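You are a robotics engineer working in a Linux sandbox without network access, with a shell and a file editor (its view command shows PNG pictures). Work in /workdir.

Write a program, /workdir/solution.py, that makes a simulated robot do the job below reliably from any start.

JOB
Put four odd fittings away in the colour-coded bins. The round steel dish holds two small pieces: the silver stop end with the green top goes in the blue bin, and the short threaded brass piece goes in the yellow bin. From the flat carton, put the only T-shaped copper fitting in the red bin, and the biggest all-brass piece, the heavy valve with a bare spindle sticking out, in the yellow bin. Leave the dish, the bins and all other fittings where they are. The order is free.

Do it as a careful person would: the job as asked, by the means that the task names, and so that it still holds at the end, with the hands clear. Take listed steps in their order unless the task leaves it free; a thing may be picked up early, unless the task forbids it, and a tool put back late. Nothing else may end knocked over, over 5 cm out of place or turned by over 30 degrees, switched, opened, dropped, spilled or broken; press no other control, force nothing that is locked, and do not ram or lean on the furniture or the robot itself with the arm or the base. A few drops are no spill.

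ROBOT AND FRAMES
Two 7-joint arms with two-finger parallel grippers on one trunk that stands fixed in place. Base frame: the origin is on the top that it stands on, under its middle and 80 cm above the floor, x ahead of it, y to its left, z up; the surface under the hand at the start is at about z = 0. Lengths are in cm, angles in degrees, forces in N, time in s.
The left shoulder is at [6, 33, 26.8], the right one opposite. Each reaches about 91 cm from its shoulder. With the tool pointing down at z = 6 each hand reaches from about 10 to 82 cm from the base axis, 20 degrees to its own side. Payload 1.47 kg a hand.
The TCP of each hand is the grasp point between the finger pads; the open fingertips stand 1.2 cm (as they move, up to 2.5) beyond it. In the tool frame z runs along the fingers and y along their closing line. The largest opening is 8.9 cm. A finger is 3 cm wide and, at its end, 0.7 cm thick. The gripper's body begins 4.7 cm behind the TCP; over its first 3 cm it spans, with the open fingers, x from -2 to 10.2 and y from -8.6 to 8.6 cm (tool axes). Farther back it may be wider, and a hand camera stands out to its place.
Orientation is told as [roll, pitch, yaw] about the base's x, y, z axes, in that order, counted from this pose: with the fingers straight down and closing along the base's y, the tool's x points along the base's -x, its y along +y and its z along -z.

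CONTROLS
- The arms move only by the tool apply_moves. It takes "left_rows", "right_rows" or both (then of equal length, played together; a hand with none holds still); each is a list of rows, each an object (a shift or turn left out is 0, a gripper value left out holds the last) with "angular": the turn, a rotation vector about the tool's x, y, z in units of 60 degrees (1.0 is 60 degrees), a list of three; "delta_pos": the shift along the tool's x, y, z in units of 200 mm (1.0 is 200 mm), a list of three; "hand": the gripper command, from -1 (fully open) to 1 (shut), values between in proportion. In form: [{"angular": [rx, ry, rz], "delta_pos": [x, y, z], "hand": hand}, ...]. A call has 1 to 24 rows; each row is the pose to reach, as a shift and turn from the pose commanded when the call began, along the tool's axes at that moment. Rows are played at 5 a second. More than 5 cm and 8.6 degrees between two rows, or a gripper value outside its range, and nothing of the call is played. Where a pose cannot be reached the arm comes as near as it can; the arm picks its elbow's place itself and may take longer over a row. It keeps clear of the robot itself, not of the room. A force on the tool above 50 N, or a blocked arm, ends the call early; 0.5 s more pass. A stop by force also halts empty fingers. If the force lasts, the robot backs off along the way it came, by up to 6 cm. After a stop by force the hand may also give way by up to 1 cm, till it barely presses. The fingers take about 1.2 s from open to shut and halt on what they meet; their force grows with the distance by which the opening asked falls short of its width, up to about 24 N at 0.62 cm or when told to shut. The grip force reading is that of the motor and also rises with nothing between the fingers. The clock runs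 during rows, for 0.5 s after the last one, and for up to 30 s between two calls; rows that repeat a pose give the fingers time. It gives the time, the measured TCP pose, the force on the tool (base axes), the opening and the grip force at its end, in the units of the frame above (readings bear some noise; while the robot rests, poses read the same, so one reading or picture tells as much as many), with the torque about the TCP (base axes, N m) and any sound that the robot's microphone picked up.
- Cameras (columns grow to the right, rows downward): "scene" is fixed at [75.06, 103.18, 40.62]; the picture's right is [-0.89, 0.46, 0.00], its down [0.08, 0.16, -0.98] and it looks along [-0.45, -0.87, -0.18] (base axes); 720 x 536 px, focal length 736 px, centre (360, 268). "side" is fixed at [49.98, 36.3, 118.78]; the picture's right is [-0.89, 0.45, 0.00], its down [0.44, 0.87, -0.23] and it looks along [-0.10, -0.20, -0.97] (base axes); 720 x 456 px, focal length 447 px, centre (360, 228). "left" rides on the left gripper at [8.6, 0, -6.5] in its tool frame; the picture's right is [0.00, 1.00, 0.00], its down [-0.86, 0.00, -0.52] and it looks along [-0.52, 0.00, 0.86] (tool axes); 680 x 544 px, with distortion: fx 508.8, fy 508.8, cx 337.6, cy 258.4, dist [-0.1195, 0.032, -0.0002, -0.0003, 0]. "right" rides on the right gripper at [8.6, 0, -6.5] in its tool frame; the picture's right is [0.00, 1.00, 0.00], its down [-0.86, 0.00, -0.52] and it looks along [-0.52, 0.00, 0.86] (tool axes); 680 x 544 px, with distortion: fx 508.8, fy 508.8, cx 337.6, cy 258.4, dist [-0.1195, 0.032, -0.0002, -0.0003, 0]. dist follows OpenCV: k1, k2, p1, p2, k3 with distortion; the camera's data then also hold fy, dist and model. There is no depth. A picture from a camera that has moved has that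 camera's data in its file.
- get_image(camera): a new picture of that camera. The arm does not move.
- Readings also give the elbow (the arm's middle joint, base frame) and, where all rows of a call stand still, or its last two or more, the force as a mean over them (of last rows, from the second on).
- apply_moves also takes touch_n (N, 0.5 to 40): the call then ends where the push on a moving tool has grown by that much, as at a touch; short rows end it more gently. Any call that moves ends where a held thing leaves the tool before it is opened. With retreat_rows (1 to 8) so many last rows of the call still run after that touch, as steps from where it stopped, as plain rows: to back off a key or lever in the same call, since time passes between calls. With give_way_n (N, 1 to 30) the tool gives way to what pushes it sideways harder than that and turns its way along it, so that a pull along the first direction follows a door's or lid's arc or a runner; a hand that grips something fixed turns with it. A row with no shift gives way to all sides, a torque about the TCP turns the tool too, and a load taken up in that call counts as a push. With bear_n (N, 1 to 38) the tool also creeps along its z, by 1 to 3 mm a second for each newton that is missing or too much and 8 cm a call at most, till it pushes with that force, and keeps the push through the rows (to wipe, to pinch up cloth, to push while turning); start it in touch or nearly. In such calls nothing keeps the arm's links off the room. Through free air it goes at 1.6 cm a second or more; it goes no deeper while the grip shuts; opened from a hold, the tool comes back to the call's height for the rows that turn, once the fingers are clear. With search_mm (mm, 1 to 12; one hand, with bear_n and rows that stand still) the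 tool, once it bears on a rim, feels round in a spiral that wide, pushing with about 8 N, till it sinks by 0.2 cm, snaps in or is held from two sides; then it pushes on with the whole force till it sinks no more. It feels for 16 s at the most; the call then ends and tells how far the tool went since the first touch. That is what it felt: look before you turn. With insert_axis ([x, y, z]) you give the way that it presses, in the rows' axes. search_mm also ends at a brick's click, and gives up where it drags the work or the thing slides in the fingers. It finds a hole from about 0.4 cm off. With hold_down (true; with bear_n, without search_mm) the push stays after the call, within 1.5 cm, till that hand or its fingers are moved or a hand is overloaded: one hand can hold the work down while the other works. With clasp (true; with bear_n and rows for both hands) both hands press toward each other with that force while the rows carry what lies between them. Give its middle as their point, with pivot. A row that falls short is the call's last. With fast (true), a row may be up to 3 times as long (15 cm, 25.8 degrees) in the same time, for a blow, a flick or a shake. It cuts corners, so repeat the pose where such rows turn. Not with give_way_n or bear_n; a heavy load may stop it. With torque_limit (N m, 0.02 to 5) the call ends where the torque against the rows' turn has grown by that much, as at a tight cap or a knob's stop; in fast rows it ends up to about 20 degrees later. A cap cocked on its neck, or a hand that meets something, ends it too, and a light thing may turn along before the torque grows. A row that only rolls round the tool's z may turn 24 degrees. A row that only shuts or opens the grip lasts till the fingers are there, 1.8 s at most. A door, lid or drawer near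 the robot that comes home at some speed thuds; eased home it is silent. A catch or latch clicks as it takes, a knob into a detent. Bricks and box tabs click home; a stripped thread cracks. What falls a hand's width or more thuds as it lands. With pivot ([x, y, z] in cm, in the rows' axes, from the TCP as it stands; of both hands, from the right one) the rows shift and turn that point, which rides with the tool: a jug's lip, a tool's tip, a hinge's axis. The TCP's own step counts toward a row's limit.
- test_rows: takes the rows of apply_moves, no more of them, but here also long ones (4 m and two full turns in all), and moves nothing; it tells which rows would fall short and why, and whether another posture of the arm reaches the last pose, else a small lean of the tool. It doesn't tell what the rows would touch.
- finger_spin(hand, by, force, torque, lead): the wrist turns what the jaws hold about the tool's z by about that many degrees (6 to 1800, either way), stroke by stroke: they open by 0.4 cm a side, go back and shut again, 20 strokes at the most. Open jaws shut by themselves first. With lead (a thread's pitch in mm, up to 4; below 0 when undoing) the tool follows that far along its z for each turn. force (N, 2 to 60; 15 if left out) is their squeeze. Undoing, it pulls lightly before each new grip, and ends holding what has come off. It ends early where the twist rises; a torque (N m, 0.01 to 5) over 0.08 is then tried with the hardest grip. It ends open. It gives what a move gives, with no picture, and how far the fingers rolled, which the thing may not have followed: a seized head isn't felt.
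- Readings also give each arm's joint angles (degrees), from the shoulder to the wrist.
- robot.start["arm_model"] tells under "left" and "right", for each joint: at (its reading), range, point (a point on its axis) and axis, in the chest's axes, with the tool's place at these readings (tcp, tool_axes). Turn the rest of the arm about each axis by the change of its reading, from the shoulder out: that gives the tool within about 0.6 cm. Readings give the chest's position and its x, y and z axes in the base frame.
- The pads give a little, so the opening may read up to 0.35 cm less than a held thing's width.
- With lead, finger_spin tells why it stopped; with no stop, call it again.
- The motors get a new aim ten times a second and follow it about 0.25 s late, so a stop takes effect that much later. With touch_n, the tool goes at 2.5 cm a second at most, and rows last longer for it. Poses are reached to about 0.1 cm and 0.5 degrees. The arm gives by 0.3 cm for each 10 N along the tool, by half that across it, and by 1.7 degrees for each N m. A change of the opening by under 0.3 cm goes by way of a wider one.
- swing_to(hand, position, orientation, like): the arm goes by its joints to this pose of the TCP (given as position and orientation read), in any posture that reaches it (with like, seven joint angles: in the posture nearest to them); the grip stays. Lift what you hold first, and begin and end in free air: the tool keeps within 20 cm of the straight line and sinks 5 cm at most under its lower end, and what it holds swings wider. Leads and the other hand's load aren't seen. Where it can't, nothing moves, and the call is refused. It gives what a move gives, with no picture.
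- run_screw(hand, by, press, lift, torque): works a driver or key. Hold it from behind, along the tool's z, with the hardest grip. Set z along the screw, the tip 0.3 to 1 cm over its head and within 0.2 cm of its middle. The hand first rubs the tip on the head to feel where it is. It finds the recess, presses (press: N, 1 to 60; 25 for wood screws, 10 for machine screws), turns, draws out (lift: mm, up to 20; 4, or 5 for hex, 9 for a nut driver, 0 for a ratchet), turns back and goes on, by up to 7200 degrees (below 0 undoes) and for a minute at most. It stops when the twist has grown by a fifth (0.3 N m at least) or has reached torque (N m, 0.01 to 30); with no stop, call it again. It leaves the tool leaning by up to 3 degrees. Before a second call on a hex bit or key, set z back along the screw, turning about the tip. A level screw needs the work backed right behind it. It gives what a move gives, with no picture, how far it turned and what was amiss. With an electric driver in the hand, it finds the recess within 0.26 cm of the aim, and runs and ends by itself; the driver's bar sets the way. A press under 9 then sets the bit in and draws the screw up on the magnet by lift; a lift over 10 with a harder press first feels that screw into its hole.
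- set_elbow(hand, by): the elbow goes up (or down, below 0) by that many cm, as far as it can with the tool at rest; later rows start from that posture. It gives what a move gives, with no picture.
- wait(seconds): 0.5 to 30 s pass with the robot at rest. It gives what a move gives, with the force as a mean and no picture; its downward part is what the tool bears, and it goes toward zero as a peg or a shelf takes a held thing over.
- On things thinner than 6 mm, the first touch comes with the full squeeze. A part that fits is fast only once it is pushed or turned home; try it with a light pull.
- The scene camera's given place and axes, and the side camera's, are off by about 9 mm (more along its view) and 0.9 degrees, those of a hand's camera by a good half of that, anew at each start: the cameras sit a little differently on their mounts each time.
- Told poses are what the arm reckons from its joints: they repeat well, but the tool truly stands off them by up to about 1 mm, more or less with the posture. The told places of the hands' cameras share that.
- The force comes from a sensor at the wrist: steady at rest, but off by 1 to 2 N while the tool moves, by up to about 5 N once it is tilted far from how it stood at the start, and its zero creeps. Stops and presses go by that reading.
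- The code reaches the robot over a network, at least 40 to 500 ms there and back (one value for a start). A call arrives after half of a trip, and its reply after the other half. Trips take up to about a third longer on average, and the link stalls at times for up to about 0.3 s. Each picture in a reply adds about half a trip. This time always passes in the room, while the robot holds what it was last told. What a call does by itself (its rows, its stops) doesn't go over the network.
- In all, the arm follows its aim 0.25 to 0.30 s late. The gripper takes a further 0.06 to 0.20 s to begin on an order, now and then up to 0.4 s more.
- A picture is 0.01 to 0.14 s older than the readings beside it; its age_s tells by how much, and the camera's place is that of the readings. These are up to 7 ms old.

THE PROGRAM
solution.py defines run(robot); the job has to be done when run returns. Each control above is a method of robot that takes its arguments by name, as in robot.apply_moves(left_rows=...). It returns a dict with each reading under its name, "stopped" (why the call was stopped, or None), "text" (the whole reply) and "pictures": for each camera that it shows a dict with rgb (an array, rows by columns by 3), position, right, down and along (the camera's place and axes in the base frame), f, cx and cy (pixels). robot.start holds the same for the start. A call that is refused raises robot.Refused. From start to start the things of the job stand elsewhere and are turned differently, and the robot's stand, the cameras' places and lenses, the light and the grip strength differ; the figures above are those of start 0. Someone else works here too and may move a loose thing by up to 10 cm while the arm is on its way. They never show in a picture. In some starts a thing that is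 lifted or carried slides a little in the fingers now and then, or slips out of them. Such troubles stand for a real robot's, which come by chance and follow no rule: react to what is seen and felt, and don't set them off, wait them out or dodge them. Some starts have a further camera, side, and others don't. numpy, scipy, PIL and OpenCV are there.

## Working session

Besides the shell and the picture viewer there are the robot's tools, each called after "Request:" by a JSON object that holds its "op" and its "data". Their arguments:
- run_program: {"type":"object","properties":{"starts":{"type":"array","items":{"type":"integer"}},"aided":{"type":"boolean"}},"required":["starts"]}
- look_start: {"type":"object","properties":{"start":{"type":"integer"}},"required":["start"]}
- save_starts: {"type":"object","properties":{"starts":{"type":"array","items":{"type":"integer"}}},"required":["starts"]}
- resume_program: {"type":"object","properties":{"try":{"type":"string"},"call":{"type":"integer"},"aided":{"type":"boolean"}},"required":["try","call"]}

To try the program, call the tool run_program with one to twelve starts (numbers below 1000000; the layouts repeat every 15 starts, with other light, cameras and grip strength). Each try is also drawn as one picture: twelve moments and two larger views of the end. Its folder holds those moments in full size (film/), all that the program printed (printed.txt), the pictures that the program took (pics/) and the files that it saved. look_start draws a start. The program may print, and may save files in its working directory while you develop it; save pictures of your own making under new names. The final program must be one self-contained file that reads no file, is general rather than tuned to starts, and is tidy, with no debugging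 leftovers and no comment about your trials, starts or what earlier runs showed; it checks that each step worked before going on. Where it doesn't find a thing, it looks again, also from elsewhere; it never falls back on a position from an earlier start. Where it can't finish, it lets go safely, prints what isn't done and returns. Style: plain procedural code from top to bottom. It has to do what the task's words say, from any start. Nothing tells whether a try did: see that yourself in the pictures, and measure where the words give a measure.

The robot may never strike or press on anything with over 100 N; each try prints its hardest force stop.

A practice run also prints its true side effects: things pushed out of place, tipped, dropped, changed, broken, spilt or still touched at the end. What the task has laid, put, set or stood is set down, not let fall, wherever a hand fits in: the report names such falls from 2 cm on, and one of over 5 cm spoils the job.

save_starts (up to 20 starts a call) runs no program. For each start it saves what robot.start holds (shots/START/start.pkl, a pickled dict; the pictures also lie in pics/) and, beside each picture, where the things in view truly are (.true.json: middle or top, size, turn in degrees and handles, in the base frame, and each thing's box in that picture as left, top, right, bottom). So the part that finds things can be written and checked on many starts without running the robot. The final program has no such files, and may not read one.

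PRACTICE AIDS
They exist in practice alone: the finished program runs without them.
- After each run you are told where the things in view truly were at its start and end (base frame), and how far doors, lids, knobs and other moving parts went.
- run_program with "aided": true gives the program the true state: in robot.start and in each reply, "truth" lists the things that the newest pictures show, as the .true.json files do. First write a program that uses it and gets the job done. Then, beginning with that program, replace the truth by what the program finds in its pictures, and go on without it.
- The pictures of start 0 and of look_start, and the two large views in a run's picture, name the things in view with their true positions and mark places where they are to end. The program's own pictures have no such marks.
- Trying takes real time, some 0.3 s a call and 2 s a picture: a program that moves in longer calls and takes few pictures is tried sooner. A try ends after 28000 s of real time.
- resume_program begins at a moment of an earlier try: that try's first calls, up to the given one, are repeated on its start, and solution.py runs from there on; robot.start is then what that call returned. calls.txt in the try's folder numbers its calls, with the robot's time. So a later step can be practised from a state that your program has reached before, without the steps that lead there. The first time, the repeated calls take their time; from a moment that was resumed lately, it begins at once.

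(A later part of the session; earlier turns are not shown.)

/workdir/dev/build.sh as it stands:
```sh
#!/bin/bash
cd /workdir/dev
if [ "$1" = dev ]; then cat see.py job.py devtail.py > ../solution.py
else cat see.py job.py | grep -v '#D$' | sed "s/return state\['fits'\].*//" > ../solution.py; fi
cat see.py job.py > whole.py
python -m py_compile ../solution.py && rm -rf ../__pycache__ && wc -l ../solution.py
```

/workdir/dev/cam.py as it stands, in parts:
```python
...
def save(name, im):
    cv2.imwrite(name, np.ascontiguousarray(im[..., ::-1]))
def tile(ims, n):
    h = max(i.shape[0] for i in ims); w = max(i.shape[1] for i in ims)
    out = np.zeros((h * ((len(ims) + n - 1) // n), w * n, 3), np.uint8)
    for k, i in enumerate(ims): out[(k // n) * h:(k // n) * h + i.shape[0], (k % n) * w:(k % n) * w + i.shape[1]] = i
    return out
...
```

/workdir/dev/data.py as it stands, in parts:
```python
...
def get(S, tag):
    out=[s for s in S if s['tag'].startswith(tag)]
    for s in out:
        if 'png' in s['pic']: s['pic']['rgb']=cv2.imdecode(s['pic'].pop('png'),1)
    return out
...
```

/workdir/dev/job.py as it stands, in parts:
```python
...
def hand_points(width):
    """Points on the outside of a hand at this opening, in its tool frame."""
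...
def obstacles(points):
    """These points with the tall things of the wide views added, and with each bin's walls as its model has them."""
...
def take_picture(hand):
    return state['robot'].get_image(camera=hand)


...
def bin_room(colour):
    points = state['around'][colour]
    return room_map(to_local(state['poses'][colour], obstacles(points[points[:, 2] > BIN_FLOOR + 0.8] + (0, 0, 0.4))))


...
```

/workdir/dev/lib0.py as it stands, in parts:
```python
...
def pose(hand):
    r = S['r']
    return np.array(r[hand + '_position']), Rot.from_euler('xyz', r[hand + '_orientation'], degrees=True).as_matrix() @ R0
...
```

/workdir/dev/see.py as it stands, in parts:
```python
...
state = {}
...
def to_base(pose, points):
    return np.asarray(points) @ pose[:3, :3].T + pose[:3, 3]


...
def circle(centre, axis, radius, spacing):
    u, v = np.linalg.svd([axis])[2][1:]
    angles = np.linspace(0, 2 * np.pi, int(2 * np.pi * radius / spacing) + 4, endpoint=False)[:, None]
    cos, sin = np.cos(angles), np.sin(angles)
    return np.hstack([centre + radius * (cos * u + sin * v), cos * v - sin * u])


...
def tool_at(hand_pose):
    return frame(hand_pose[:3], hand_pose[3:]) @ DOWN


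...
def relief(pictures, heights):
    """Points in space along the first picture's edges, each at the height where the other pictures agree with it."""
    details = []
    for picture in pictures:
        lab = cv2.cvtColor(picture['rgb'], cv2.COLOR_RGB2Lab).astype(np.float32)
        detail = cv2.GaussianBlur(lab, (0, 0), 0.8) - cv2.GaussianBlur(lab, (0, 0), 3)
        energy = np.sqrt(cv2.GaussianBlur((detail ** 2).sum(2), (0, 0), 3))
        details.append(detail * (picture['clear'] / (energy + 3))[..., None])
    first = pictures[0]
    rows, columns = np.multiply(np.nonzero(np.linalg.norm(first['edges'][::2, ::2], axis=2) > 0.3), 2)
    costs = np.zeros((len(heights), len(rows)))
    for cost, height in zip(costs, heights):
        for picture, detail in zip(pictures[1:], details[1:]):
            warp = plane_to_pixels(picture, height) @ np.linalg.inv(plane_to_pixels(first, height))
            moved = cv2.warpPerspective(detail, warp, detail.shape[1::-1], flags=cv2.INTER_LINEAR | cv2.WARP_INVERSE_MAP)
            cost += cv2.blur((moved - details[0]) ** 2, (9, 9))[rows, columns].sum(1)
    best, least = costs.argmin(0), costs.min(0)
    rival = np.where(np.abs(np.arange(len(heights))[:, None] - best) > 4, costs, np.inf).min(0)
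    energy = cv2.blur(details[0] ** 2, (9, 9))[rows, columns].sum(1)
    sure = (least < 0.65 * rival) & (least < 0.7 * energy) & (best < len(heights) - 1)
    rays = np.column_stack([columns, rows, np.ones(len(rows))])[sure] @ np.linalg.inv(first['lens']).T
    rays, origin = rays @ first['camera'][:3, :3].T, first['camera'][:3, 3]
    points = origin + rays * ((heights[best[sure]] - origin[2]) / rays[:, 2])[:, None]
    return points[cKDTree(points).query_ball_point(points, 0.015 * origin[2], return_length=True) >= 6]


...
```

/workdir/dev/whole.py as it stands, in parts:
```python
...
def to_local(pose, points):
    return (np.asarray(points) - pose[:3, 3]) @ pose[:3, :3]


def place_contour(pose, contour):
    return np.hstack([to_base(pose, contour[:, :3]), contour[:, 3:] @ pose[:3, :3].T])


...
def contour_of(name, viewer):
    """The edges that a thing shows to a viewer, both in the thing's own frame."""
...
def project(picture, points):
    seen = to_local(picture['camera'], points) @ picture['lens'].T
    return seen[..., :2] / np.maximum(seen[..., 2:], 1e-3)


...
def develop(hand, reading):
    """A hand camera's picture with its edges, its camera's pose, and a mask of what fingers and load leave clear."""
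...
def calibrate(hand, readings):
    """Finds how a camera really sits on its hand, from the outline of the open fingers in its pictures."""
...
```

```bash
cd /workdir/dev; cat > maps.py <<'E'
import numpy as np, cv2
def topmap(points, centre, half, zr, body=None, size=450, extra=None):
    im=np.zeros((size,size,3),np.uint8); s=size/2/half
    def uv(p): return np.rint(np.column_stack([-(p[:,1]-centre[1]),-(p[:,0]-centre[0])])*s+size/2).astype(int)
    points=points[np.argsort(points[:,2])]
    col=cv2.applyColorMap(np.clip((points[:,2]-zr[0])/(zr[1]-zr[0])*255,0,255).astype(np.uint8)[:,None],cv2.COLORMAP_TURBO)[:,0,::-1]
    if extra is not None:
        for u,v in uv(extra): cv2.circle(im,(int(u),int(v)),1,(90,90,90),-1)
    for (u,v),c in zip(uv(points),col): cv2.circle(im,(int(u),int(v)),1,tuple(int(k) for k in c),-1)
    if body is not None:
        for u,v in uv(body[body[:,2]<zr[1]]): cv2.circle(im,(int(u),int(v)),1,(255,255,255),-1)
    return im
E
cat >> t_plan.py <<'E'
    from maps import topmap
    ims=globals().get('ims',[]); g0=shape[:,2].min(); p=state['around'][name]
    ims.append(topmap(p[p[:,2]>g0+0.7],pose[:3,3],9,(g0,g0+5),to_base(tool_at(G[0][1]),hand_points(G[0][3])),extra=shape))
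for b in ('red','blue'):
    p=state['around'][b]; ims.append(topmap(obstacles(p[p[:,2]>1.2]),state['poses'][b][:3,3],15,(0,14)))
save('v.png',tile(ims,3))
E
python t_plan.py 4 | grep -A2 "^[a-z]" | grep -v survey
```

```text
copper tee 0.41 18 0.9 s 644 440
  0.95 [51.3, -15.6, 7.6, 0.0, 20.0, -6.1] 5.5 put 0.07 [-2.0, 4.5, 3.7] [20.0, -90.0] 0.06s 17.5
  0.85 [51.4, -15.6, 7.5, 0.0, 26.0, -6.1] 5.5 put 0.08 [-2.0, 4.2, 3.6] [26.0, -90.0] 0.05s 17.5
--
brass valve 0.39 6 0.8 s 644 515
  -0.12 [46.0, -4.1, 8.0, 0.0, 20.0, -263.0] 7.4 put 0.71 [-1.0, -3.2, 3.9] [20.0, -270.0] 0.07s 17.5
  -0.20 [46.1, -4.8, 8.0, 0.0, 20.0, -83.0] 7.4 put -0.17 [1.0, 0.0, 3.9] [20.0, -90.0] 0.08s 17.5
--
threaded piece 0.39 12 0.9 s 644 100
  0.55 [3.9, 11.6, 4.3, 0.0, 20.0, -179.1] 3.7 put 0.77 [2.0, 3.2, 3.6] [20.0, -90.0] 0.09s 17.5
  0.46 [4.9, 11.6, 4.3, 0.0, 20.0, -359.1] 3.7 put 0.76 [-3.0, -4.0, 3.6] [20.0, -270.0] 0.07s 17.5
--
stop end 0.48 72 1.2 s 644 130
  0.91 [4.0, 16.4, 5.5, 0.0, 26.0, -135.0] 4.0 put 0.42 [-5.0, -4.0, 4.4] [26.0, -96.0] 0.08s 17.5
  0.88 [5.0, 16.6, 5.6, 0.0, 20.0, -390.0] 4.0 put 0.75 [-5.0, -3.8, 4.5] [20.0, -96.0] 0.08s 17.5
```

View /workdir/dev/v.png

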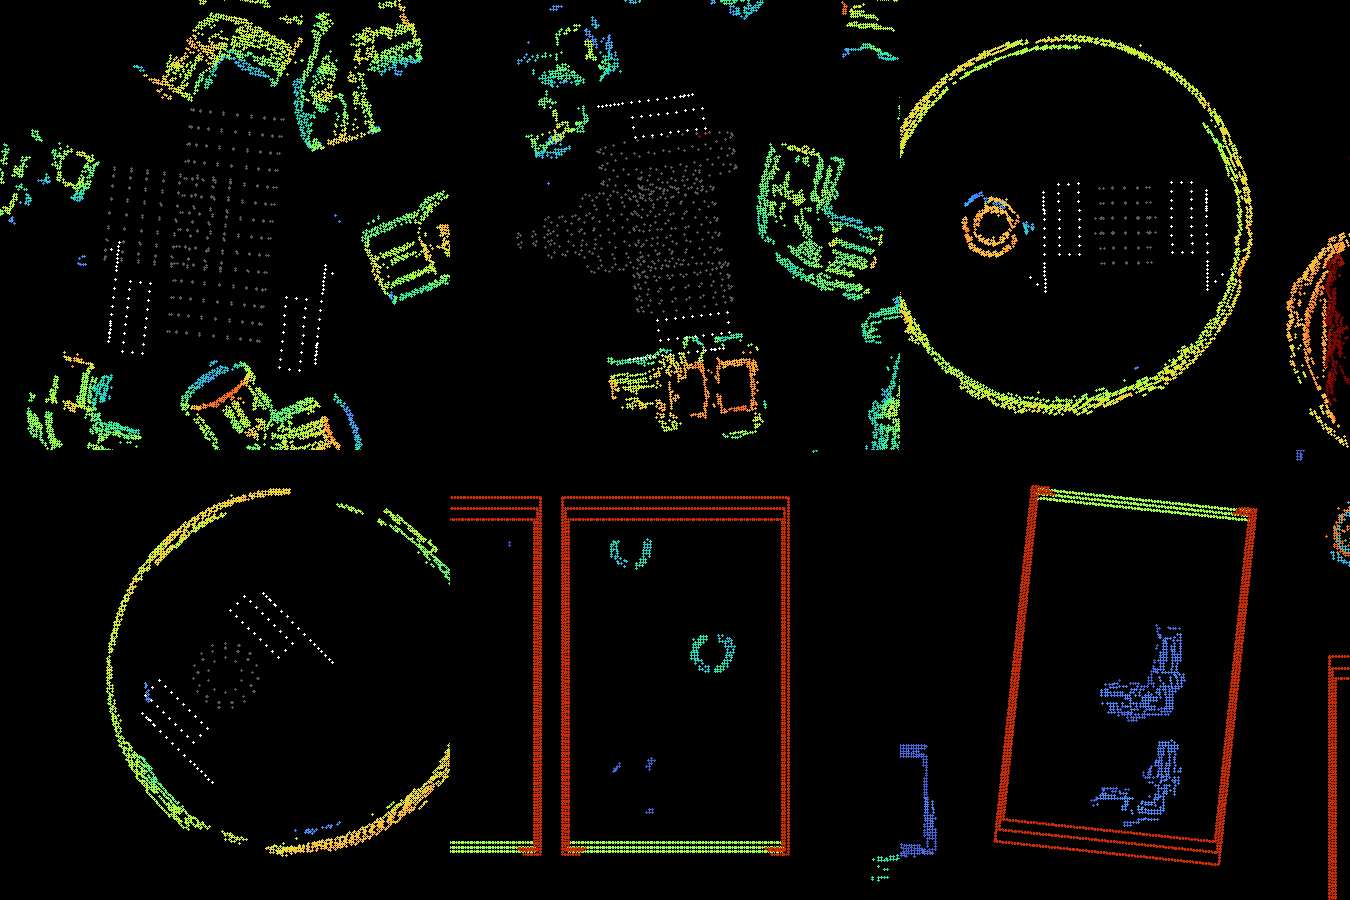

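```bash
cd /workdir/dev; python - <<'E'
s=open('see.py').read()
s=s.replace("0.015 * origin[2], return_length=True) >= 6]","0.025 * origin[2], return_length=True) >= 18]")
open('see.py','w').write(s)
s=open('job.py').read()
s=s.replace("BIN_FLOOR + 0.8]","BIN_FLOOR + 1]")
open('job.py','w').write(s)
E
./build.sh dev
```

```text
1016 ../solution.py
```

Request:
{"op": "run_program", "data": {"starts": [30,34], "aided": true}}

```text
start 30: the program crashed; ended at 12 s after 10 calls; force stops 0; side effects: none; picture: runs/010_start30/film.png
truly, at the start (base frame, cm): press stop end middle [9.5, 16.8, 3.1], turned -90.0 degrees; parts bin middle [39.3, 54.6, 6.3], turned -84.0 degrees; brass nipple middle [9.5, 11.5, 2.5], turned -90.0 degrees; parts bin middle [35.0, 34.5, 6.3], turned -90.0 degrees; copper tee middle [59.6, -14.6, 6.3], turned 84.0 degrees; parts bin middle [35.0, 18.0, 6.3], turned -90.0 degrees; gate valve middle [51.1, -3.0, 6.5], turned 96.0 degrees; test clamp middle [56.0, 23.0, 22.5], slid to 0.01 (shut 0.0, open 4.3); large compression nut middle [48.7, -4.9, 6.7], turned 96.0 degrees; union nut middle [53.7, -4.3, 7.2], turned to -2.5 degrees (shut 0.0, open 360.0); large press adaptor middle [44.5, -4.8, 6.3], turned 4.0 degrees; valve spindle middle [50.6, 1.2, 5.4], turned to 0.0 degrees (shut 0.0, open 1440.0); side nut middle [54.9, 0.3, 6.0], turned to -0.0 degrees (shut 0.0, open 360.0); medium compression nut middle [44.7, -7.2, 6.3], turned 4.0 degrees; compression elbow middle [56.8, 0.2, 5.7], turned -158.0 degrees; green-collared reducing tee middle [37.2, -3.4, 5.7], turned 99.0 degrees
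truly, at the end (base frame, cm): press stop end middle [9.5, 16.8, 3.1], turned -90.0 degrees; parts bin middle [39.3, 54.6, 6.3], turned -84.0 degrees; brass nipple middle [9.5, 11.5, 2.5], turned -90.0 degrees; parts bin middle [35.0, 34.5, 6.3], turned -90.0 degrees; copper tee middle [59.6, -14.6, 6.3], turned 84.0 degrees; parts bin middle [35.0, 18.0, 6.3], turned -90.0 degrees; gate valve middle [51.1, -3.0, 6.5], turned 96.0 degrees; pump plunger middle [55.5, 40.0, 15.7], slid to -0.0 (shut 0.0, open 4.0); large compression nut middle [48.7, -4.9, 6.7], turned 96.0 degrees; large press adaptor middle [44.5, -4.8, 6.3], turned 4.0 degrees; medium compression nut middle [44.7, -7.2, 6.3], turned 4.0 degrees; union nut middle [53.7, -4.3, 7.2], turned to -2.5 degrees (shut 0.0, open 360.0); copper elbow middle [51.3, -10.3, 6.0], turned -104.0 degrees; test clamp middle [56.0, 23.0, 22.5], slid to 0.01 (shut 0.0, open 4.3); green-collared reducing tee middle [37.2, -3.4, 5.7], turned 99.0 degrees; press elbow middle [43.6, -15.5, 5.8], turned 170.0 degrees
truly, parts that move: test clamp slides from 0 (shut) to 43 (open) mm: 0.1 at the start, 0.1 to 0.1 on the way, 0.1 at the end; union nut turns from 0 (shut) to 360 (open) degrees: -2.5 at the start, -2.5 to -2.5 on the way, -2.5 at the end; valve spindle turns from 0 (shut) to 1440 (open) degrees: 0 at the start, 0 to 0 on the way, 0 at the end; side nut turns from 0 (shut) to 360 (open) degrees: -0 at the start, -0 to -0 on the way, -0 at the end; pump plunger slides from 0 (shut) to 40 (open) mm: -0 at the start, -0 to -0 on the way, -0 at the end
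Traceback (most recent call last):
  File "solution.py", line 1014, in run
    _run(robot)
    ~~~~^^^^^^^
  File "solution.py", line 958, in run
    first_survey()
    ~~~~~~~~~~~~^^
  File "solution.py", line 712, in first_survey
    pictures = survey(station)
  File "solution.py", line 704, in survey
    pictures, points = look(hand, pose, 5)
                       ~~~~^^^^^^^^^^^^^^^
  File "solution.py", line 688, in look
    pictures = [develop(hand, reading) for reading in readings]
                ~~~~~~~^^^^^^^^^^^^^^^
  File "solution.py", line 230, in develop
    tool, width = tool_frame(hand, reading), reading[hand + '_gripper_width']
                  ~~~~~~~~~~^^^^^^^^^^^^^^^
  File "solution.py", line 218, in tool_frame
    return tool_at([*reading[hand + '_position'], *reading[hand + '_orientation']])
                     ~~~~~~~^^^^^^^^^^^^^^^^^^^^
KeyError: 'right_position'

start 34: the program crashed; ended at 12 s after 9 calls; force stops 0; side effects: none; picture: runs/010_start34/film.png
truly, at the start (base frame, cm): press stop end middle [4.5, 16.8, 3.1], turned -90.0 degrees; parts bin middle [40.6, 55.6, 6.3], turned 84.0 degrees; brass nipple middle [4.5, 11.5, 2.5], turned -90.0 degrees; parts bin middle [30.0, 34.5, 6.3], turned -90.0 degrees; copper tee middle [54.6, -14.6, 6.3], turned 84.0 degrees; parts bin middle [30.0, 18.0, 6.3], turned -90.0 degrees; gate valve middle [46.1, -3.0, 6.5], turned 96.0 degrees; pump plunger middle [50.5, 40.0, 15.7], slid to -0.0 (shut 0.0, open 4.0); test clamp middle [51.0, 23.0, 22.5], slid to 0.01 (shut 0.0, open 4.3); large compression nut middle [43.7, -4.9, 6.7], turned 96.0 degrees; large press adaptor middle [39.5, -4.8, 6.3], turned 4.0 degrees; union nut middle [48.7, -4.3, 7.2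], turned to -2.5 degrees (shut 0.0, open 360.0); medium compression nut middle [39.7, -7.2, 6.3], turned 4.0 degrees; valve spindle middle [45.6, 1.2, 5.4], turned to 0.0 degrees (shut 0.0, open 1440.0); green-collared reducing tee middle [32.2, -3.4, 5.7], turned 99.0 degrees; side nut middle [49.9, 0.3, 6.0], turned to -0.0 degrees (shut 0.0, open 360.0)
truly, at the end (base frame, cm): press stop end middle [4.5, 16.8, 3.1], turned -90.0 degrees; parts bin middle [40.6, 55.6, 6.3], turned 84.0 degrees; brass nipple middle [4.5, 11.5, 2.5], turned -90.0 degrees; parts bin middle [30.0, 34.5, 6.3], turned -90.0 degrees; copper tee middle [54.6, -14.6, 6.3], turned 84.0 degrees; parts bin middle [30.0, 18.0, 6.3], turned -90.0 degrees; gate valve middle [46.1, -3.0, 6.5], turned 96.0 degrees; pump plunger middle [50.5, 40.0, 15.7], slid to -0.0 (shut 0.0, open 4.0); union nut middle [48.7, -4.3, 7.2], turned to -2.5 degrees (shut 0.0, open 360.0); large compression nut middle [43.7, -4.9, 6.7], turned 96.0 degrees; test clamp middle [51.0, 23.0, 22.5], slid to 0.01 (shut 0.0, open 4.3); large press adaptor middle [39.5, -4.8, 6.3], turned 4.0 degrees; medium compression nut middle [39.7, -7.2, 6.3], turned 4.0 degrees; copper elbow middle [46.3, -10.3, 6.0], turned -104.0 degrees; side nut middle [49.9, 0.3, 6.0], turned to -0.0 degrees (shut 0.0, open 360.0); small compression nut middle [53.3, -1.0, 5.9], turned -158.0 degrees
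truly, parts that move: pump plunger slides from 0 (shut) to 40 (open) mm: -0 at the start, -0 to -0 on the way, -0 at the end; test clamp slides from 0 (shut) to 43 (open) mm: 0.1 at the start, 0.1 to 0.1 on the way, 0.1 at the end; union nut turns from 0 (shut) to 360 (open) degrees: -2.5 at the start, -2.5 to -2.5 on the way, -2.5 at the end; valve spindle turns from 0 (shut) to 1440 (open) degrees: 0 at the start, 0 to 0 on the way, 0 at the end; side nut turns from 0 (shut) to 360 (open) degrees: -0 at the start, -0 to -0 on the way, -0 at the end
Traceback (most recent call last):
  File "solution.py", line 1014, in run
    _run(robot)
    ~~~~^^^^^^^
  File "solution.py", line 958, in run
    first_survey()
    ~~~~~~~~~~~~^^
  File "solution.py", line 712, in first_survey
    pictures = survey(station)
  File "solution.py", line 704, in survey
    pictures, points = look(hand, pose, 5)
                       ~~~~^^^^^^^^^^^^^^^
  File "solution.py", line 688, in look
    pictures = [develop(hand, reading) for reading in readings]
                ~~~~~~~^^^^^^^^^^^^^^^
  File "solution.py", line 230, in develop
    tool, width = tool_frame(hand, reading), reading[hand + '_gripper_width']
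                  ~~~~~~~~~~^^^^^^^^^^^^^^^
  File "solution.py", line 218, in tool_frame
    return tool_at([*reading[hand + '_position'], *reading[hand + '_orientation']])
                     ~~~~~~~^^^^^^^^^^^^^^^^^^^^
KeyError: 'right_position'
```

```bash
cd /workdir/dev; python - <<'E'
s=open('job.py').read()
s=s.replace("    return state['robot'].get_image(camera=hand)\n","    return {**state['reading'], **state['robot'].get_image(camera=hand)}\n")
open('job.py','w').write(s)
E
./build.sh dev
```

```text
1016 ../solution.py
```

Request:
{"op": "run_program", "data": {"starts": [30], "aided": true}}

```text
start 30: the program ran to its end; ended at 844 s after 499 calls; force stops 0; side effects: none; picture: runs/011_start30/film.png
truly, at the start (base frame, cm): press stop end middle [9.5, 16.8, 3.1], turned -90.0 degrees; parts bin middle [39.3, 54.6, 6.3], turned -84.0 degrees; brass nipple middle [9.5, 11.5, 2.5], turned -90.0 degrees; parts bin middle [35.0, 34.5, 6.3], turned -90.0 degrees; copper tee middle [59.6, -14.6, 6.3], turned 84.0 degrees; parts bin middle [35.0, 18.0, 6.3], turned -90.0 degrees; gate valve middle [51.1, -3.0, 6.5], turned 96.0 degrees; test clamp middle [56.0, 23.0, 22.5], slid to 0.01 (shut 0.0, open 4.3); large compression nut middle [48.7, -4.9, 6.7], turned 96.0 degrees; union nut middle [53.7, -4.3, 7.2], turned to -2.5 degrees (shut 0.0, open 360.0); large press adaptor middle [44.5, -4.8, 6.3], turned 4.0 degrees; valve spindle middle [50.6, 1.2, 5.4], turned to 0.0 degrees (shut 0.0, open 1440.0); side nut middle [54.9, 0.3, 6.0], turned to -0.0 degrees (shut 0.0, open 360.0); medium compression nut middle [44.7, -7.2, 6.3], turned 4.0 degrees; compression elbow middle [56.8, 0.2, 5.7], turned -158.0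 degrees; green-collared reducing tee middle [37.2, -3.4, 5.7], turned 99.0 degrees
truly, at the end (base frame, cm): press stop end middle [9.2, 16.5, 3.1], turned -88.0 degrees; parts bin middle [39.3, 54.6, 6.3], turned -84.0 degrees; brass nipple middle [31.2, 38.9, 1.5], turned -15.0 degrees; parts bin middle [35.0, 34.5, 6.3], turned -90.0 degrees; copper tee middle [30.1, 15.3, 2.2], turned -90.0 degrees; parts bin middle [35.0, 18.0, 6.3], turned -90.0 degrees; gate valve middle [32.3, 32.5, 2.4], turned 86.0 degrees; press tee middle [37.5, -31.2, 5.9], turned 106.0 degrees; narrow-branch press tee middle [38.5, -25.0, 5.7], turned 80.0 degrees; press tee middle [28.5, -30.9, 5.9], turned 89.0 degrees; long press adaptor middle [34.9, -40.3, 5.7], turned 3.0 degrees; press adaptor middle [37.3, -40.4, 5.7], turned 6.0 degrees; press adaptor middle [32.5, -40.4, 5.7], turned -2.0 degrees; pump plunger middle [55.5, 40.0, 15.7], slid to -0.0 (shut 0.0, open 4.0); press adaptor middle [40.1, -40.7, 5.7], turned 7.0 degrees; small compression nut middle [35.0, -42.9, 5.9], turned 3.0 degrees
truly, parts that move: test clamp slides from 0 (shut) to 43 (open) mm: 0.1 at the start, 0.1 to 0.1 on the way, 0.1 at the end; union nut turns from 0 (shut) to 360 (open) degrees: -2.5 at the start, -13.1 to -2.5 on the way, -13.1 at the end; valve spindle turns from 0 (shut) to 1440 (open) degrees: 0 at the start, 0 to 0 on the way, 0 at the end; side nut turns from 0 (shut) to 360 (open) degrees: -0 at the start, -0 to -0 on the way, -0 at the end; pump plunger slides from 0 (shut) to 40 (open) mm: -0 at the start, -0 to -0 on the way, -0 at the end; gauge needle turns from 0 (shut) to 275 (open) degrees: -0 at the start, -0 to -0 on the way, -0 at the end; bleed tap turns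 from 0 (shut) to 90 (open) degrees: 0 at the start, 0 to 0 on the way, 0 at the end; side nut turns from 0 (shut) to 360 (open) degrees: -0 at the start, -0 to -0 on the way, -0 at the end
The threaded piece does not show where it was; looking again.
Not done: the threaded piece is not in the yellow bin.
The stop end does not show where it was; looking again.
The fingers did not close on the stop end.
The fingers did not close on the stop end.
The fingers did not close on the stop end.
The fingers did not close on the stop end.
The fingers did not close on the stop end.
Not done: the stop end is not in the blue bin.
The yellow bin does not show where it was; looking again.
The brass valve is in the yellow bin.
The copper tee is in the red bin.
```

```bash
cd /workdir; grep -v " move True\|take_picture\|calibrate" runs/011_start30/log.txt | cut -c1-190 | head -120
```

```text
start {'press stop end': ([9.5, 16.8, 3.1], -90.0, 0), 'blue': ([39.3, 54.6, 6.3], -84.0, 0), 'brass nipple': ([9.5, 11.5, 2.5], -90.0, 90), 'yellow': ([35.0, 34.5, 6.3], -90.0, 0), 'copper 
   3.1 cpu   1 swing True left [32.0, 47.9, 38.0, 0.1, 20.2, -89.9] w=8.89 gf=0.1 F=[0.2, 1.1, 1.3] J=[-30, -41, 10, 130, -12, 83, 68] 
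   7.2 cpu   1 swing True right [42.8, -12.8, 38.0, 0.0, 20.1, -90.2] w=8.89 gf=0.0 F=[-0.2, 0.2, 0.0] J=[31, -18, -10, 114, 16, 77, -72] 
  11.8 cpu   8 recognise red 0.02 [38.07, 1.97, -0.0] [0.0, 0.0, -176.0] rival 0.00
  11.8 cpu  12 recognise yellow 0.03 [57.97, 0.49, -0.0] [-0.0, 0.0, -176.0] rival 0.03
  11.8 cpu  15 recognise blue 0.00 [37.73, -5.31, -0.0] [0.0, -0.0, 94.0] rival 0.00
  11.8 cpu  16 recognise dish 0.10 [55.01, -25.58, 0.0] [-0.0, -0.0, -0.0] rival 0.05
  11.8 cpu  27 recognise copper tee 0.43 [59.67, -15.92, 6.17] [-1.0, 1.0, 84.0] rival 0.28
  11.8 cpu  44 recognise brass valve 0.33 [51.23, -4.42, 7.03] [-6.0, 16.0, 95.0] rival 0.15
  44.1 cpu  44 swing True right [36.0, -32.9, 38.0, 0.0, 19.7, -89.9] w=8.89 gf=0.0 F=[0.1, 0.1, -0.2] J=[15, -35, -21, 123, 8, 91, -92] 
  49.0 cpu  49 recognise red 0.00 [41.26, 54.94, 0.0] [0.0, 0.0, -173.0] rival 0.00
  49.0 cpu  52 recognise yellow 0.39 [35.06, 34.71, 0.0] [-0.0, -0.0, -0.0] rival 0.27
  49.0 cpu  55 recognise blue 0.43 [39.34, 54.66, 0.0] [-0.0, -0.0, 7.0] rival 0.26
  49.0 cpu  56 recognise dish 0.06 [34.74, 54.98, 0.0] [0.0, -0.0, 0.0] rival 0.05
  62.5 cpu  56 swing True left [46.0, 25.2, 38.0, 0.2, 20.0, -89.7] w=8.89 gf=0.0 F=[0.1, 1.0, 1.1] J=[4, -9, 17, 102, -16, 93, 110] 
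  67.7 cpu  60 recognise red 0.49 [35.05, 18.03, -0.0] [-0.0, -0.0, 0.0] rival 0.28
  67.7 cpu  61 recognise dish 0.07 [39.44, 13.57, 0.0] [0.0, 0.0, -0.0] rival 0.05
  74.7 cpu  61 swing True left [23.8, 11.4, 38.0, 0.0, 19.9, -70.2] w=8.89 gf=0.0 F=[0.1, 1.0, 1.2] J=[11, -26, 33, 111, 4, 109, 149] 
  79.3 cpu  64 recognise dish 0.63 [9.53, 14.09, 0.0] [-0.0, 0.0, 21.0] rival 0.00
  83.6 cpu  64 swing True left [34.5, 36.2, 38.0, -0.3, 20.0, -90.1] w=8.89 gf=0.1 F=[0.0, 0.9, 1.4] J=[-15, -38, 17, 126, -10, 90, 88] 
  86.5 cpu  64 set_opening 8.9 -> 8.89 
  89.2 cpu  69 recognise yellow 0.39 [35.02, 34.6, -0.0] [-0.0, -0.0, 0.0] rival 0.25
  89.2 cpu  69 find yellow True 0.39 [35.02, 34.6, -0.0] [-0.0, -0.0, 0.0] n=6680
  97.8 cpu  69 swing True left [10.1, 5.3, 38.0, -0.1, 20.0, -120.1] w=8.89 gf=0.0 F=[0.3, 0.6, 1.0] J=[52, -27, 28, 113, -1, 106, 136] 
 101.3 cpu  69 set_opening 8.9 -> 8.89 
 104.1 cpu  77 recognise threaded piece 0.28 [9.42, 11.95, 1.87] [92.0, -0.0, 88.0] rival 0.19
 104.1 cpu  77 find threaded piece True 0.28 [9.42, 11.95, 1.87] [92.0, -0.0, 88.0] n=4825
 104.1 cpu  79 plans threaded piece
        1.54 grasp [9.4, 11.4, 3.8, 0.0, 20.0, -91.7] open 4.8 put [32.0, 38.1, 3.5, 0.0, 20.0, -89.9]
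        1.28 grasp [8.9, 12.0, 3.8, 0.0, 20.0, -181.7] open 3.7 put [32.0, 38.1, 3.6, 0.0, 20.0, -89.9]
        1.21 grasp [9.4, 11.6, 3.7, 0.0, 13.0, -91.7] open 4.8 put [32.0, 37.8, 3.4, 0.0, 18.0, -89.9]
 115.6 cpu  79 set_opening 4.8 -> 4.72 
 118.1 cpu  79 is_still_there threaded piece False 0.37/0.28 [9.46, 11.38, 2.14] [91.0, -0.0, 91.0]
 122.4 cpu  79 set_opening 8.9 -> 8.86 
 125.1 cpu  85 recognise threaded piece 0.28 [9.49, 11.86, 2.36] [91.0, -0.0, 89.0] rival 0.19
 125.1 cpu  85 find threaded piece True 0.29 [9.48, 11.86, 2.35] [92.0, -0.0, 90.0] n=5196
 125.1 cpu  88 plans threaded piece
        1.84 grasp [8.9, 11.9, 4.3, 0.0, 20.0, -180.5] open 3.7 put [32.0, 38.1, 3.6, 0.0, 20.0, -89.9]
        1.65 grasp [9.5, 11.3, 4.3, 0.0, 20.0, -90.5] open 4.8 put [32.0, 38.1, 3.5, 0.0, 20.0, -89.9]
        1.64 grasp [10.0, 11.9, 4.3, 0.0, 20.0, -360.5] open 3.7 put [32.0, 30.8, 3.6, 0.0, 20.0, -269.9]
 135.2 cpu  88 set_opening 3.7 -> 3.64 
 139.5 cpu  88 swing True left [9.9, 5.3, 38.0, -0.2, 19.9, -180.5] w=3.64 gf=0.1 F=[0.5, -0.2, 0.6] J=[69, -41, 19, 127, -7, 90, 83] 
 147.1 cpu  88 set_opening 0.0 -> 2.52 
 149.8 cpu  88 set_opening 0.0 -> 2.52 
 155.7 cpu  88 set_opening 0.0 -> 2.45 
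      truth brass nipple ([32.0, 38.7, 17.0], 0.0, 90)
 155.7 cpu  88 is_still_there yellow True 0.33/0.39 [35.09, 34.35, -0.0] [-0.0, -0.0, -0.0]
 164.3 cpu  88 move False {'step': 0.3, 'touch_n': 3} left [32.0, 38.1, 3.3, -0.4, 20.0, -90.1] w=2.45 gf=28.2 F=[0.2, 0.8, 1.8] J=[16, -12, -20, 167, -49, 32, 130] stopped in row 8 (left ha
 164.3 cpu  88 lower -0.23
 165.8 cpu  88 set_opening 3.5 -> 3.38 
 171.6 cpu  88 set_opening 8.9 -> 8.86 
      truth brass nipple ([31.7, 38.7, 1.5], 0.0, 90)
 174.3 cpu  94 recognise threaded piece 0.17 [31.78, 40.32, 1.36] [99.0, 0.0, 177.0] rival 0.15
 184.8 cpu  94 swing True left [10.3, 5.3, 38.0, 0.3, 20.0, -119.9] w=8.86 gf=0.0 F=[0.5, 0.7, 1.3] J=[52, -27, 28, 114, -2, 105, 136] 
 189.2 cpu  94 set_opening 8.9 -> 8.86 
 191.9 cpu 102 recognise threaded piece 0.19 [12.97, 7.69, 1.68] [90.0, 0.0, -62.0] rival 0.16
 204.6 cpu 102 swing True left [42.3, 38.5, 38.0, 0.1, 19.9, -119.8] w=8.86 gf=0.0 F=[0.4, 0.7, 1.6] J=[-13, -31, 11, 124, -11, 75, 59] 
 208.0 cpu 102 set_opening 8.9 -> 8.86 
 210.7 cpu 112 recognise threaded piece 0.17 [31.96, 38.65, 0.96] [91.0, -0.0, -179.0] rival 0.11
 222.7 cpu 112 set_opening 8.9 -> 8.86 
 225.4 cpu 118 recognise threaded piece 0.13 [25.14, 67.92, 0.89] [91.0, -0.0, 178.0] rival 0.13
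 236.0 cpu 118 swing True left [32.5, 41.8, 38.0, 0.2, 20.2, -60.1] w=8.86 gf=0.1 F=[0.1, 1.2, 1.0] J=[-40, -37, 25, 122, -5, 95, 100] 
 239.8 cpu 118 set_opening 8.9 -> 8.86 
 242.5 cpu 128 recognise threaded piece 0.21 [25.08, 40.7, 0.43] [79.0, -0.0, 91.0] rival 0.12
 255.2 cpu 128 set_opening 8.9 -> 8.86 
 257.9 cpu 136 recognise threaded piece 0.25 [31.68, 38.69, 1.58] [92.0, 0.0, -0.0] rival 0.19
 268.8 cpu 136 set_opening 8.9 -> 8.86 
 271.5 cpu 144 recognise threaded piece 0.14 [32.04, 40.19, 0.54] [98.0, -0.0, 180.0] rival 0.12
 282.7 cpu 144 swing True left [32.0, 48.0, 38.0, 0.0, 20.0, -89.8] w=8.86 gf=0.0 F=[0.1, 0.9, 1.2] J=[-32, -41, 11, 130, -11, 83, 67] 
 284.8 cpu 144 swing True right [42.8, -12.8, 38.0, 0.0, 20.1, -90.1] w=8.89 gf=0.0 F=[0.1, 0.1, 0.4] J=[31, -18, -10, 114, 16, 77, -72] 
 289.4 cpu 162 recognise threaded piece 0.28 [58.2, -0.62, 5.99] [1.0, -3.0, -0.0] rival 0.27
 308.8 cpu 162 swing True right [36.0, -32.9, 38.0, 0.1, 19.9, -90.0] w=8.89 gf=0.1 F=[0.3, -0.1, 0.5] J=[15, -35, -21, 123, 8, 91, -92] 
 310.7 cpu 162 swing True left [41.2, 10.1, 38.0, -0.3, 20.0, -150.4] w=8.86 gf=0.0 F=[0.5, 0.2, 1.1] J=[25, -18, 15, 113, -14, 78, 72] 
 314.3 cpu 162 set_opening 8.9 -> 8.86 
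 317.0 cpu 172 recognise threaded piece 0.21 [65.29, -3.29, 6.55] [88.0, 0.0, -148.0] rival 0.20
 331.8 cpu 173 swing True left [41.9, 11.3, 38.0, -0.1, 19.8, -210.0] w=8.86 gf=0.1 F=[0.3, -0.9, -0.1] J=[36, -27, -3, 124, -3, 63, 3] 
 335.8 cpu 173 set_opening 8.9 -> 8.86 
 338.5 cpu 183 recognise threaded piece 0.30 [72.73, -16.49, 5.78] [6.0, -11.0, -120.0] rival 0.28
 353.9 cpu 183 swing True left [32.0, 48.0, 38.1, 0.0, 19.9, -90.1] w=8.86 gf=0.0 F=[0.2, 0.8, 1.3] J=[-31, -41, 10, 130, -12, 83, 68] 
 356.1 cpu 183 swing True right [46.8, -23.0, 38.0, -0.3, 20.0, -150.0] w=8.89 gf=0.0 F=[0.5, -0.1, 0.7] J=[14, -26, -3, 123, 6, 64, -20] 
 360.7 cpu 183 set_opening 8.9 -> 8.89 
 363.6 cpu 186 find threaded piece True 0.36 [73.1, -16.69, 5.77] [1.0, -9.0, -121.0] n=8146
 363.6 cpu 188 plans threaded piece
        -3.43 grasp [72.5, -16.3, 7.3, 0.0, 26.0, -211.0] open 4.2 put [31.0, 38.6, 3.6, 0.0, 26.0, -89.9]
        -3.49 grasp [72.6, -16.2, 7.3, 0.0, 26.0, -226.2] open 4.2 put [31.0, 30.6, 3.6, 0.0, 26.0, -269.9]
        -3.59 grasp [72.6, -16.4, 7.3, 0.0, 20.0, -211.0] open 4.2 put [32.0, 38.3, 3.6, 0.0, 20.0, -89.9]
 369.8 cpu 188 set_opening 4.2 -> 4.21 
 375.2 cpu 188 swing True right [36.0, -33.0, 38.0, 0.0, 20.1, -90.2] w=8.89 gf=0.0 F=[0.5, 0.1, 0.4] J=[15, -35, -21, 123, 8, 91, -92] 
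 377.6 cpu 188 swing True left [39.7, 7.9, 38.1, 0.0, 26.1, -210.8] w=4.21 gf=0.1 F=[0.5, -1.0, -0.2] J=[41, -31, -2, 130, -6, 55, 10] 
 377.6 cpu 188 reachable NO left [31.0, 38.6, 3.6, 0.0, 26.0, -89.9]
 378.8 cpu 188 set_opening 4.2 -> 4.21 
 380.2 cpu 188 swing True left [39.8, 8.0, 38.0, -0.2, 26.1, -226.4] w=4.21 gf=0.2 F=[0.3, -1.4, -0.5] J=[23, -31, 8, 130, 13, 56, -20] 
 380.2 cpu 188 reachable NO left [31.0, 30.6, 3.6, 0.0, 26.0, -269.9]
 381.3 cpu 188 set_opening 4.2 -> 4.21 
 382.7 cpu 188 swing True left [39.7, 7.9, 38.0, -0.2, 20.0, -211.1] w=4.21 gf=0.1 F=[0.3, -0.9, -0.2] J=[39, -27, -1, 124, -4, 63, 8] 
 382.7 cpu 188 reachable NO left [32.0, 38.3, 3.6, 0.0, 20.0, -89.9]
 383.8 cpu 188 set_opening 4.2 -> 4.21 
 385.1 cpu 188 swing True left [39.7, 8.0, 38.0, -0.1, 19.9, -226.2] w=4.21 gf=0.1 F=[0.6, -1.4, -0.1] J=[34, -26, 1, 124, 5, 63, -13] 
 385.1 cpu 188 reachable NO left [32.0, 30.8, 3.6, 0.0, 20.0, -269.9]
 386.2 cpu 188 set_opening 4.2 -> 4.21 
 387.9 cpu 188 swing True left [39.7, 7.9, 38.0, -0.1, 25.9, -195.8] w=4.21 gf=0.1 F=[0.3, -0.6, 0.1] J=[36, -30, 5, 128, -10, 58, 28] 
 387.9 cpu 188 reachable NO left [31.0, 38.6, 3.6, 0.0, 26.0, -89.9]
 390.4 cpu 188 swing True left [31.9, 48.0, 38.0, 0.1, 19.8, -89.9] w=4.21 gf=0.1 F=[0.1, 0.8, 1.5] J=[-31, -41, 10, 130, -12, 83, 68] 
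 392.6 cpu 188 swing True right [46.9, -23.3, 38.0, 0.3, 19.9, -150.1] w=8.89 gf=0.1 F=[0.4, 0.0, 0.9] J=[14, -26, -3, 123, 5, 64, -20] 
 396.4 cpu 188 set_opening 8.9 -> 8.89 
 399.2 cpu 190 find threaded piece True 0.36 [73.11, -16.65, 5.85] [-1.0, -9.0, -121.0] n=7405
 399.2 cpu 193 plans threaded piece
        -3.43 grasp [72.5, -16.3, 7.4, 0.0, 26.0, -211.3] open 4.2 put [31.0, 38.6, 3.6, 0.0, 26.0, -89.9]
        -3.52 grasp [72.6, -16.1, 7.4, 0.0, 26.0, -226.4] open 4.2 put [31.0, 30.6, 3.6, 0.0, 26.0, -269.9]
        -3.62 grasp [72.6, -16.4, 7.4, 0.0, 20.0, -211.3] open 4.2 put [32.0, 38.3, 3.6, 0.0, 20.0, -89.9]
 404.4 cpu 193 set_opening 4.2 -> 4.21 
 409.7 cpu 193 swing True right [36.0, -33.0, 38.1, 0.1, 20.2, -90.0] w=8.89 gf=0.0 F=[0.3, 0.0, 0.4] J=[15, -35, -21, 123, 8, 91, -92] 
 412.1 cpu 193 swing True left [39.7, 7.9, 38.0, -0.3, 25.9, -211.4] w=4.21 gf=0.0 F=[0.4, -1.1, -0.3] J=[41, -31, -2, 130, -6, 56, 10] 
 412.1 cpu 193 reachable NO left [31.0, 38.6, 3.6, 0.0, 26.0, -89.9]
 413.2 cpu 193 set_opening 4.2 -> 4.21 
 414.7 cpu 193 swing True left [39.8, 8.0, 38.1, 0.1, 25.9, -226.2] w=4.21 gf=0.0 F=[0.2, -1.3, -0.6] J=[23, -31, 8, 129, 13, 57, -20] 
 414.7 cpu 193 reachable NO left [31.0, 30.6, 3.6, 0.0, 26.0, -269.9]
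 415.8 cpu 193 set_opening 4.2 -> 4.21 
 417.2 cpu 193 swing True left [39.8, 8.0, 38.0, 0.2, 20.0, -211.2] w=4.21 gf=0.2 F=[0.1, -0.9, -0.3] J=[39, -27, -1, 124, -3, 63, 8] 
 417.2 cpu 193 reachable NO left [32.0, 38.3, 3.6, 0.0, 20.0, -89.9]
```

```bash
cd /workdir; grep -n "take_picture\|find \|is_still" runs/011_start30/log.txt | awk '{printf "%s ", ($0 ~ /take_picture/) ? $NF : "\n" $0 "\n"}' | cut -c1-150 | grep -v '^$' | head -60; cat > dev/rec.py <<'E'
import pickle, types, numpy as np, cv2, sys, time
from cam import save, tile
import whole
from whole import *
def load(run):
    shots,start=pickle.load(open(f'/workdir/runs/{run}/shots.pkl','rb'))
    state.update({key: {} for key in ('mount', 'mount score', 'backlit', 'load', 'poses', 'scores', 'around', 'tall')})
    state.update({'robot': types.SimpleNamespace(start=start), 'reading': start, 'failed': []})
    for h in ('left','right'): calibrate(h,[start])
    for k in range(0,15,3): calibrate(shots[k]['cam'],[rd(s) for s in shots[k:k+3]])
    return shots
def rd(s):
    if 'png' in s['pic']: s['pic']['rgb']=cv2.imdecode(s['pic'].pop('png'),1)
    return dict(s['reading'],pictures={s['cam']:s['pic']})
def pics(S,k,n=3): return [develop(s['cam'],rd(s)) for s in S[k:k+n]]
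def draw(p,name,pose,half=7,size=300,dots=True):
    c=place_contour(pose,contour_of(name,to_local(pose,p['camera'][:3,3])))
    uv=project(p,c[:,:3]); m=project(p,pose[:3,3]); s=size/2/(half*p['lens'][0,0]/np.linalg.norm(p['camera'][:3,3]-pose[:3,3]))
    A=np.array([[s,0,size/2-s*m[0]],[0,s,size/2-s*m[1]]]); im=cv2.warpAffine(p['rgb'],A,(size,size),flags=cv2.INTER_CUBIC)
    if dots:
        for u,v in uv@A[:,:2].T+A[:,2]: cv2.circle(im,(int(round(u)),int(round(v))),1,(0,255,255),-1)
    return im
E
```

```text
#0 #1 #2 #3 #4 #5 #6 #7 #8 #9 #10 #11 #12 #13 #14 
61:  89.2 cpu  69 find yellow True 0.39 [35.02, 34.6, -0.0] [-0.0, -0.0, 0.0] n=6680
 #15 #16 #17 
73: 104.1 cpu  77 find threaded piece True 0.28 [9.42, 11.95, 1.87] [92.0, -0.0, 88.0] n=4825
 #19 
81: 118.1 cpu  79 is_still_there threaded piece False 0.37/0.28 [9.46, 11.38, 2.14] [91.0, -0.0, 91.0]
 #20 #21 #22 
91: 125.1 cpu  85 find threaded piece True 0.29 [9.48, 11.86, 2.35] [92.0, -0.0, 90.0] n=5196
 #24 
108: 155.7 cpu  88 is_still_there yellow True 0.33/0.39 [35.09, 34.35, -0.0] [-0.0, -0.0, -0.0]
 #25 #26 #27 #28 #29 #30 #31 #32 #33 #34 #35 #36 #37 #38 #39 #40 #41 #42 #43 #44 #45 #46 #47 #48 #49 #50 #51 #52 #53 #54 #55 #56 #57 
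228: 363.6 cpu 186 find threaded piece True 0.36 [73.1, -16.69, 5.77] [1.0, -9.0, -121.0] n=8146
 #59 #60 #61 
260: 399.2 cpu 190 find threaded piece True 0.36 [73.11, -16.65, 5.85] [-1.0, -9.0, -121.0] n=7405
 #63 #64 #65 
292: 433.4 cpu 195 find threaded piece True 0.37 [73.13, -16.64, 5.94] [-1.0, -8.0, -121.0] n=7602
 #67 #68 #69 
324: 468.4 cpu 201 find threaded piece True 0.37 [73.1, -16.66, 5.88] [-1.0, -9.0, -121.0] n=8473
 #71 #72 #73 
356: 502.7 cpu 205 find threaded piece True 0.35 [73.09, -16.64, 5.81] [-1.0, -9.0, -121.0] n=7295
 #74 #75 #76 
368: 516.1 cpu 210 find blue True 0.46 [39.35, 54.5, -0.0] [0.0, -0.0, 6.0] n=7609
 #77 #78 #79 
380: 531.2 cpu 220 find stop end True 0.49 [9.41, 16.65, 0.96] [173.0, 1.0, -30.0] n=4169
 #81 
388: 547.0 cpu 222 is_still_there stop end False 0.35/0.49 [9.37, 16.61, 1.05] [171.0, 1.0, -29.0]
 #82 #83 #84 
397: 554.0 cpu 224 find stop end True 0.40 [9.34, 16.56, 0.98] [169.0, 1.0, -29.0] n=3944
 #86 #87 #88 
414: 572.3 cpu 228 find stop end True 0.42 [9.36, 16.52, 1.01] [166.0, 0.0, -29.0] n=4362
 #90 #91 #92 
433: 601.5 cpu 232 find stop end True 0.45 [9.72, 16.6, 1.08] [177.0, -12.0, -25.0] n=3764
 #94 #95 #96 
452: 630.1 cpu 237 find stop end True 0.42 [9.42, 16.54, 1.08] [168.0, -1.0, -27.0] n=4614
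 #98 #99 #100 
472: 658.3 cpu 240 find stop end True 0.45 [9.48, 16.37, 0.99] [176.0, -12.0, -24.0] n=3320
 #102 #103 #104 
489: 676.9 cpu 245 find stop end True 0.41 [9.53, 16.36, 0.87] [-177.0, -13.0, -23.0] n=3855
 #105 #106 #107 
501: 690.2 cpu 250 find yellow True 0.52 [35.04, 34.58, -0.0] [0.0, -0.0, 0.0] n=8047
 #108 #109 #110 
512: 706.2 cpu 253 find brass valve True 0.43 [51.16, -4.68, 7.07] [-6.0, 15.0, 96.0] n=6559
 #112 
520: 714.1 cpu 256 is_still_there brass valve True 0.38/0.43 [51.15, -4.64, 6.94] [-6.0, 14.0, 96.0]
 #113 
529: 731.8 cpu 256 is_still_there yellow False 0.38/0.52 [35.05, 34.58, -0.0] [0.0, -0.0, 0.0]
 #114 #115 #116 
541: 737.4 cpu 260 find yellow True 0.42 [35.05, 34.57, -0.0] [-0.0, -0.0, 0.0] n=4639
 #117 #118 #119 
559: 763.2 cpu 262 find brass valve True 0.36 [32.13, 30.93, 2.77] [-4.0, 14.0, 86.0] n=5345
 #120 #121 #122 
572: 778.3 cpu 266 find red True 0.42 [35.08, 18.03, -0.0] [-0.0, -0.0, 1.0] n=3949
 #123 #124 #125 
583: 792.9 cpu 267 find copper tee True 0.45 [59.51, -15.95, 6.17] [0.0, -0.0, 84.0] n=7622
 #127 
591: 799.1 cpu 269 is_still_there copper tee True 0.58/0.45 [59.52, -16.09, 5.95] [-0.0, -0.0, 84.0]
 #128 
600: 815.9 cpu 269 is_still_there red True 0.30/0.42 [35.01, 18.13, -0.0] [0.0, -0.0, -0.0]
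 #129 #130 #131 
615: 835.5 cpu 270 find copper tee True 0.51 [30.06, 16.63, 2.17] [-1.0, -2.0, -89.0] n=3033
```

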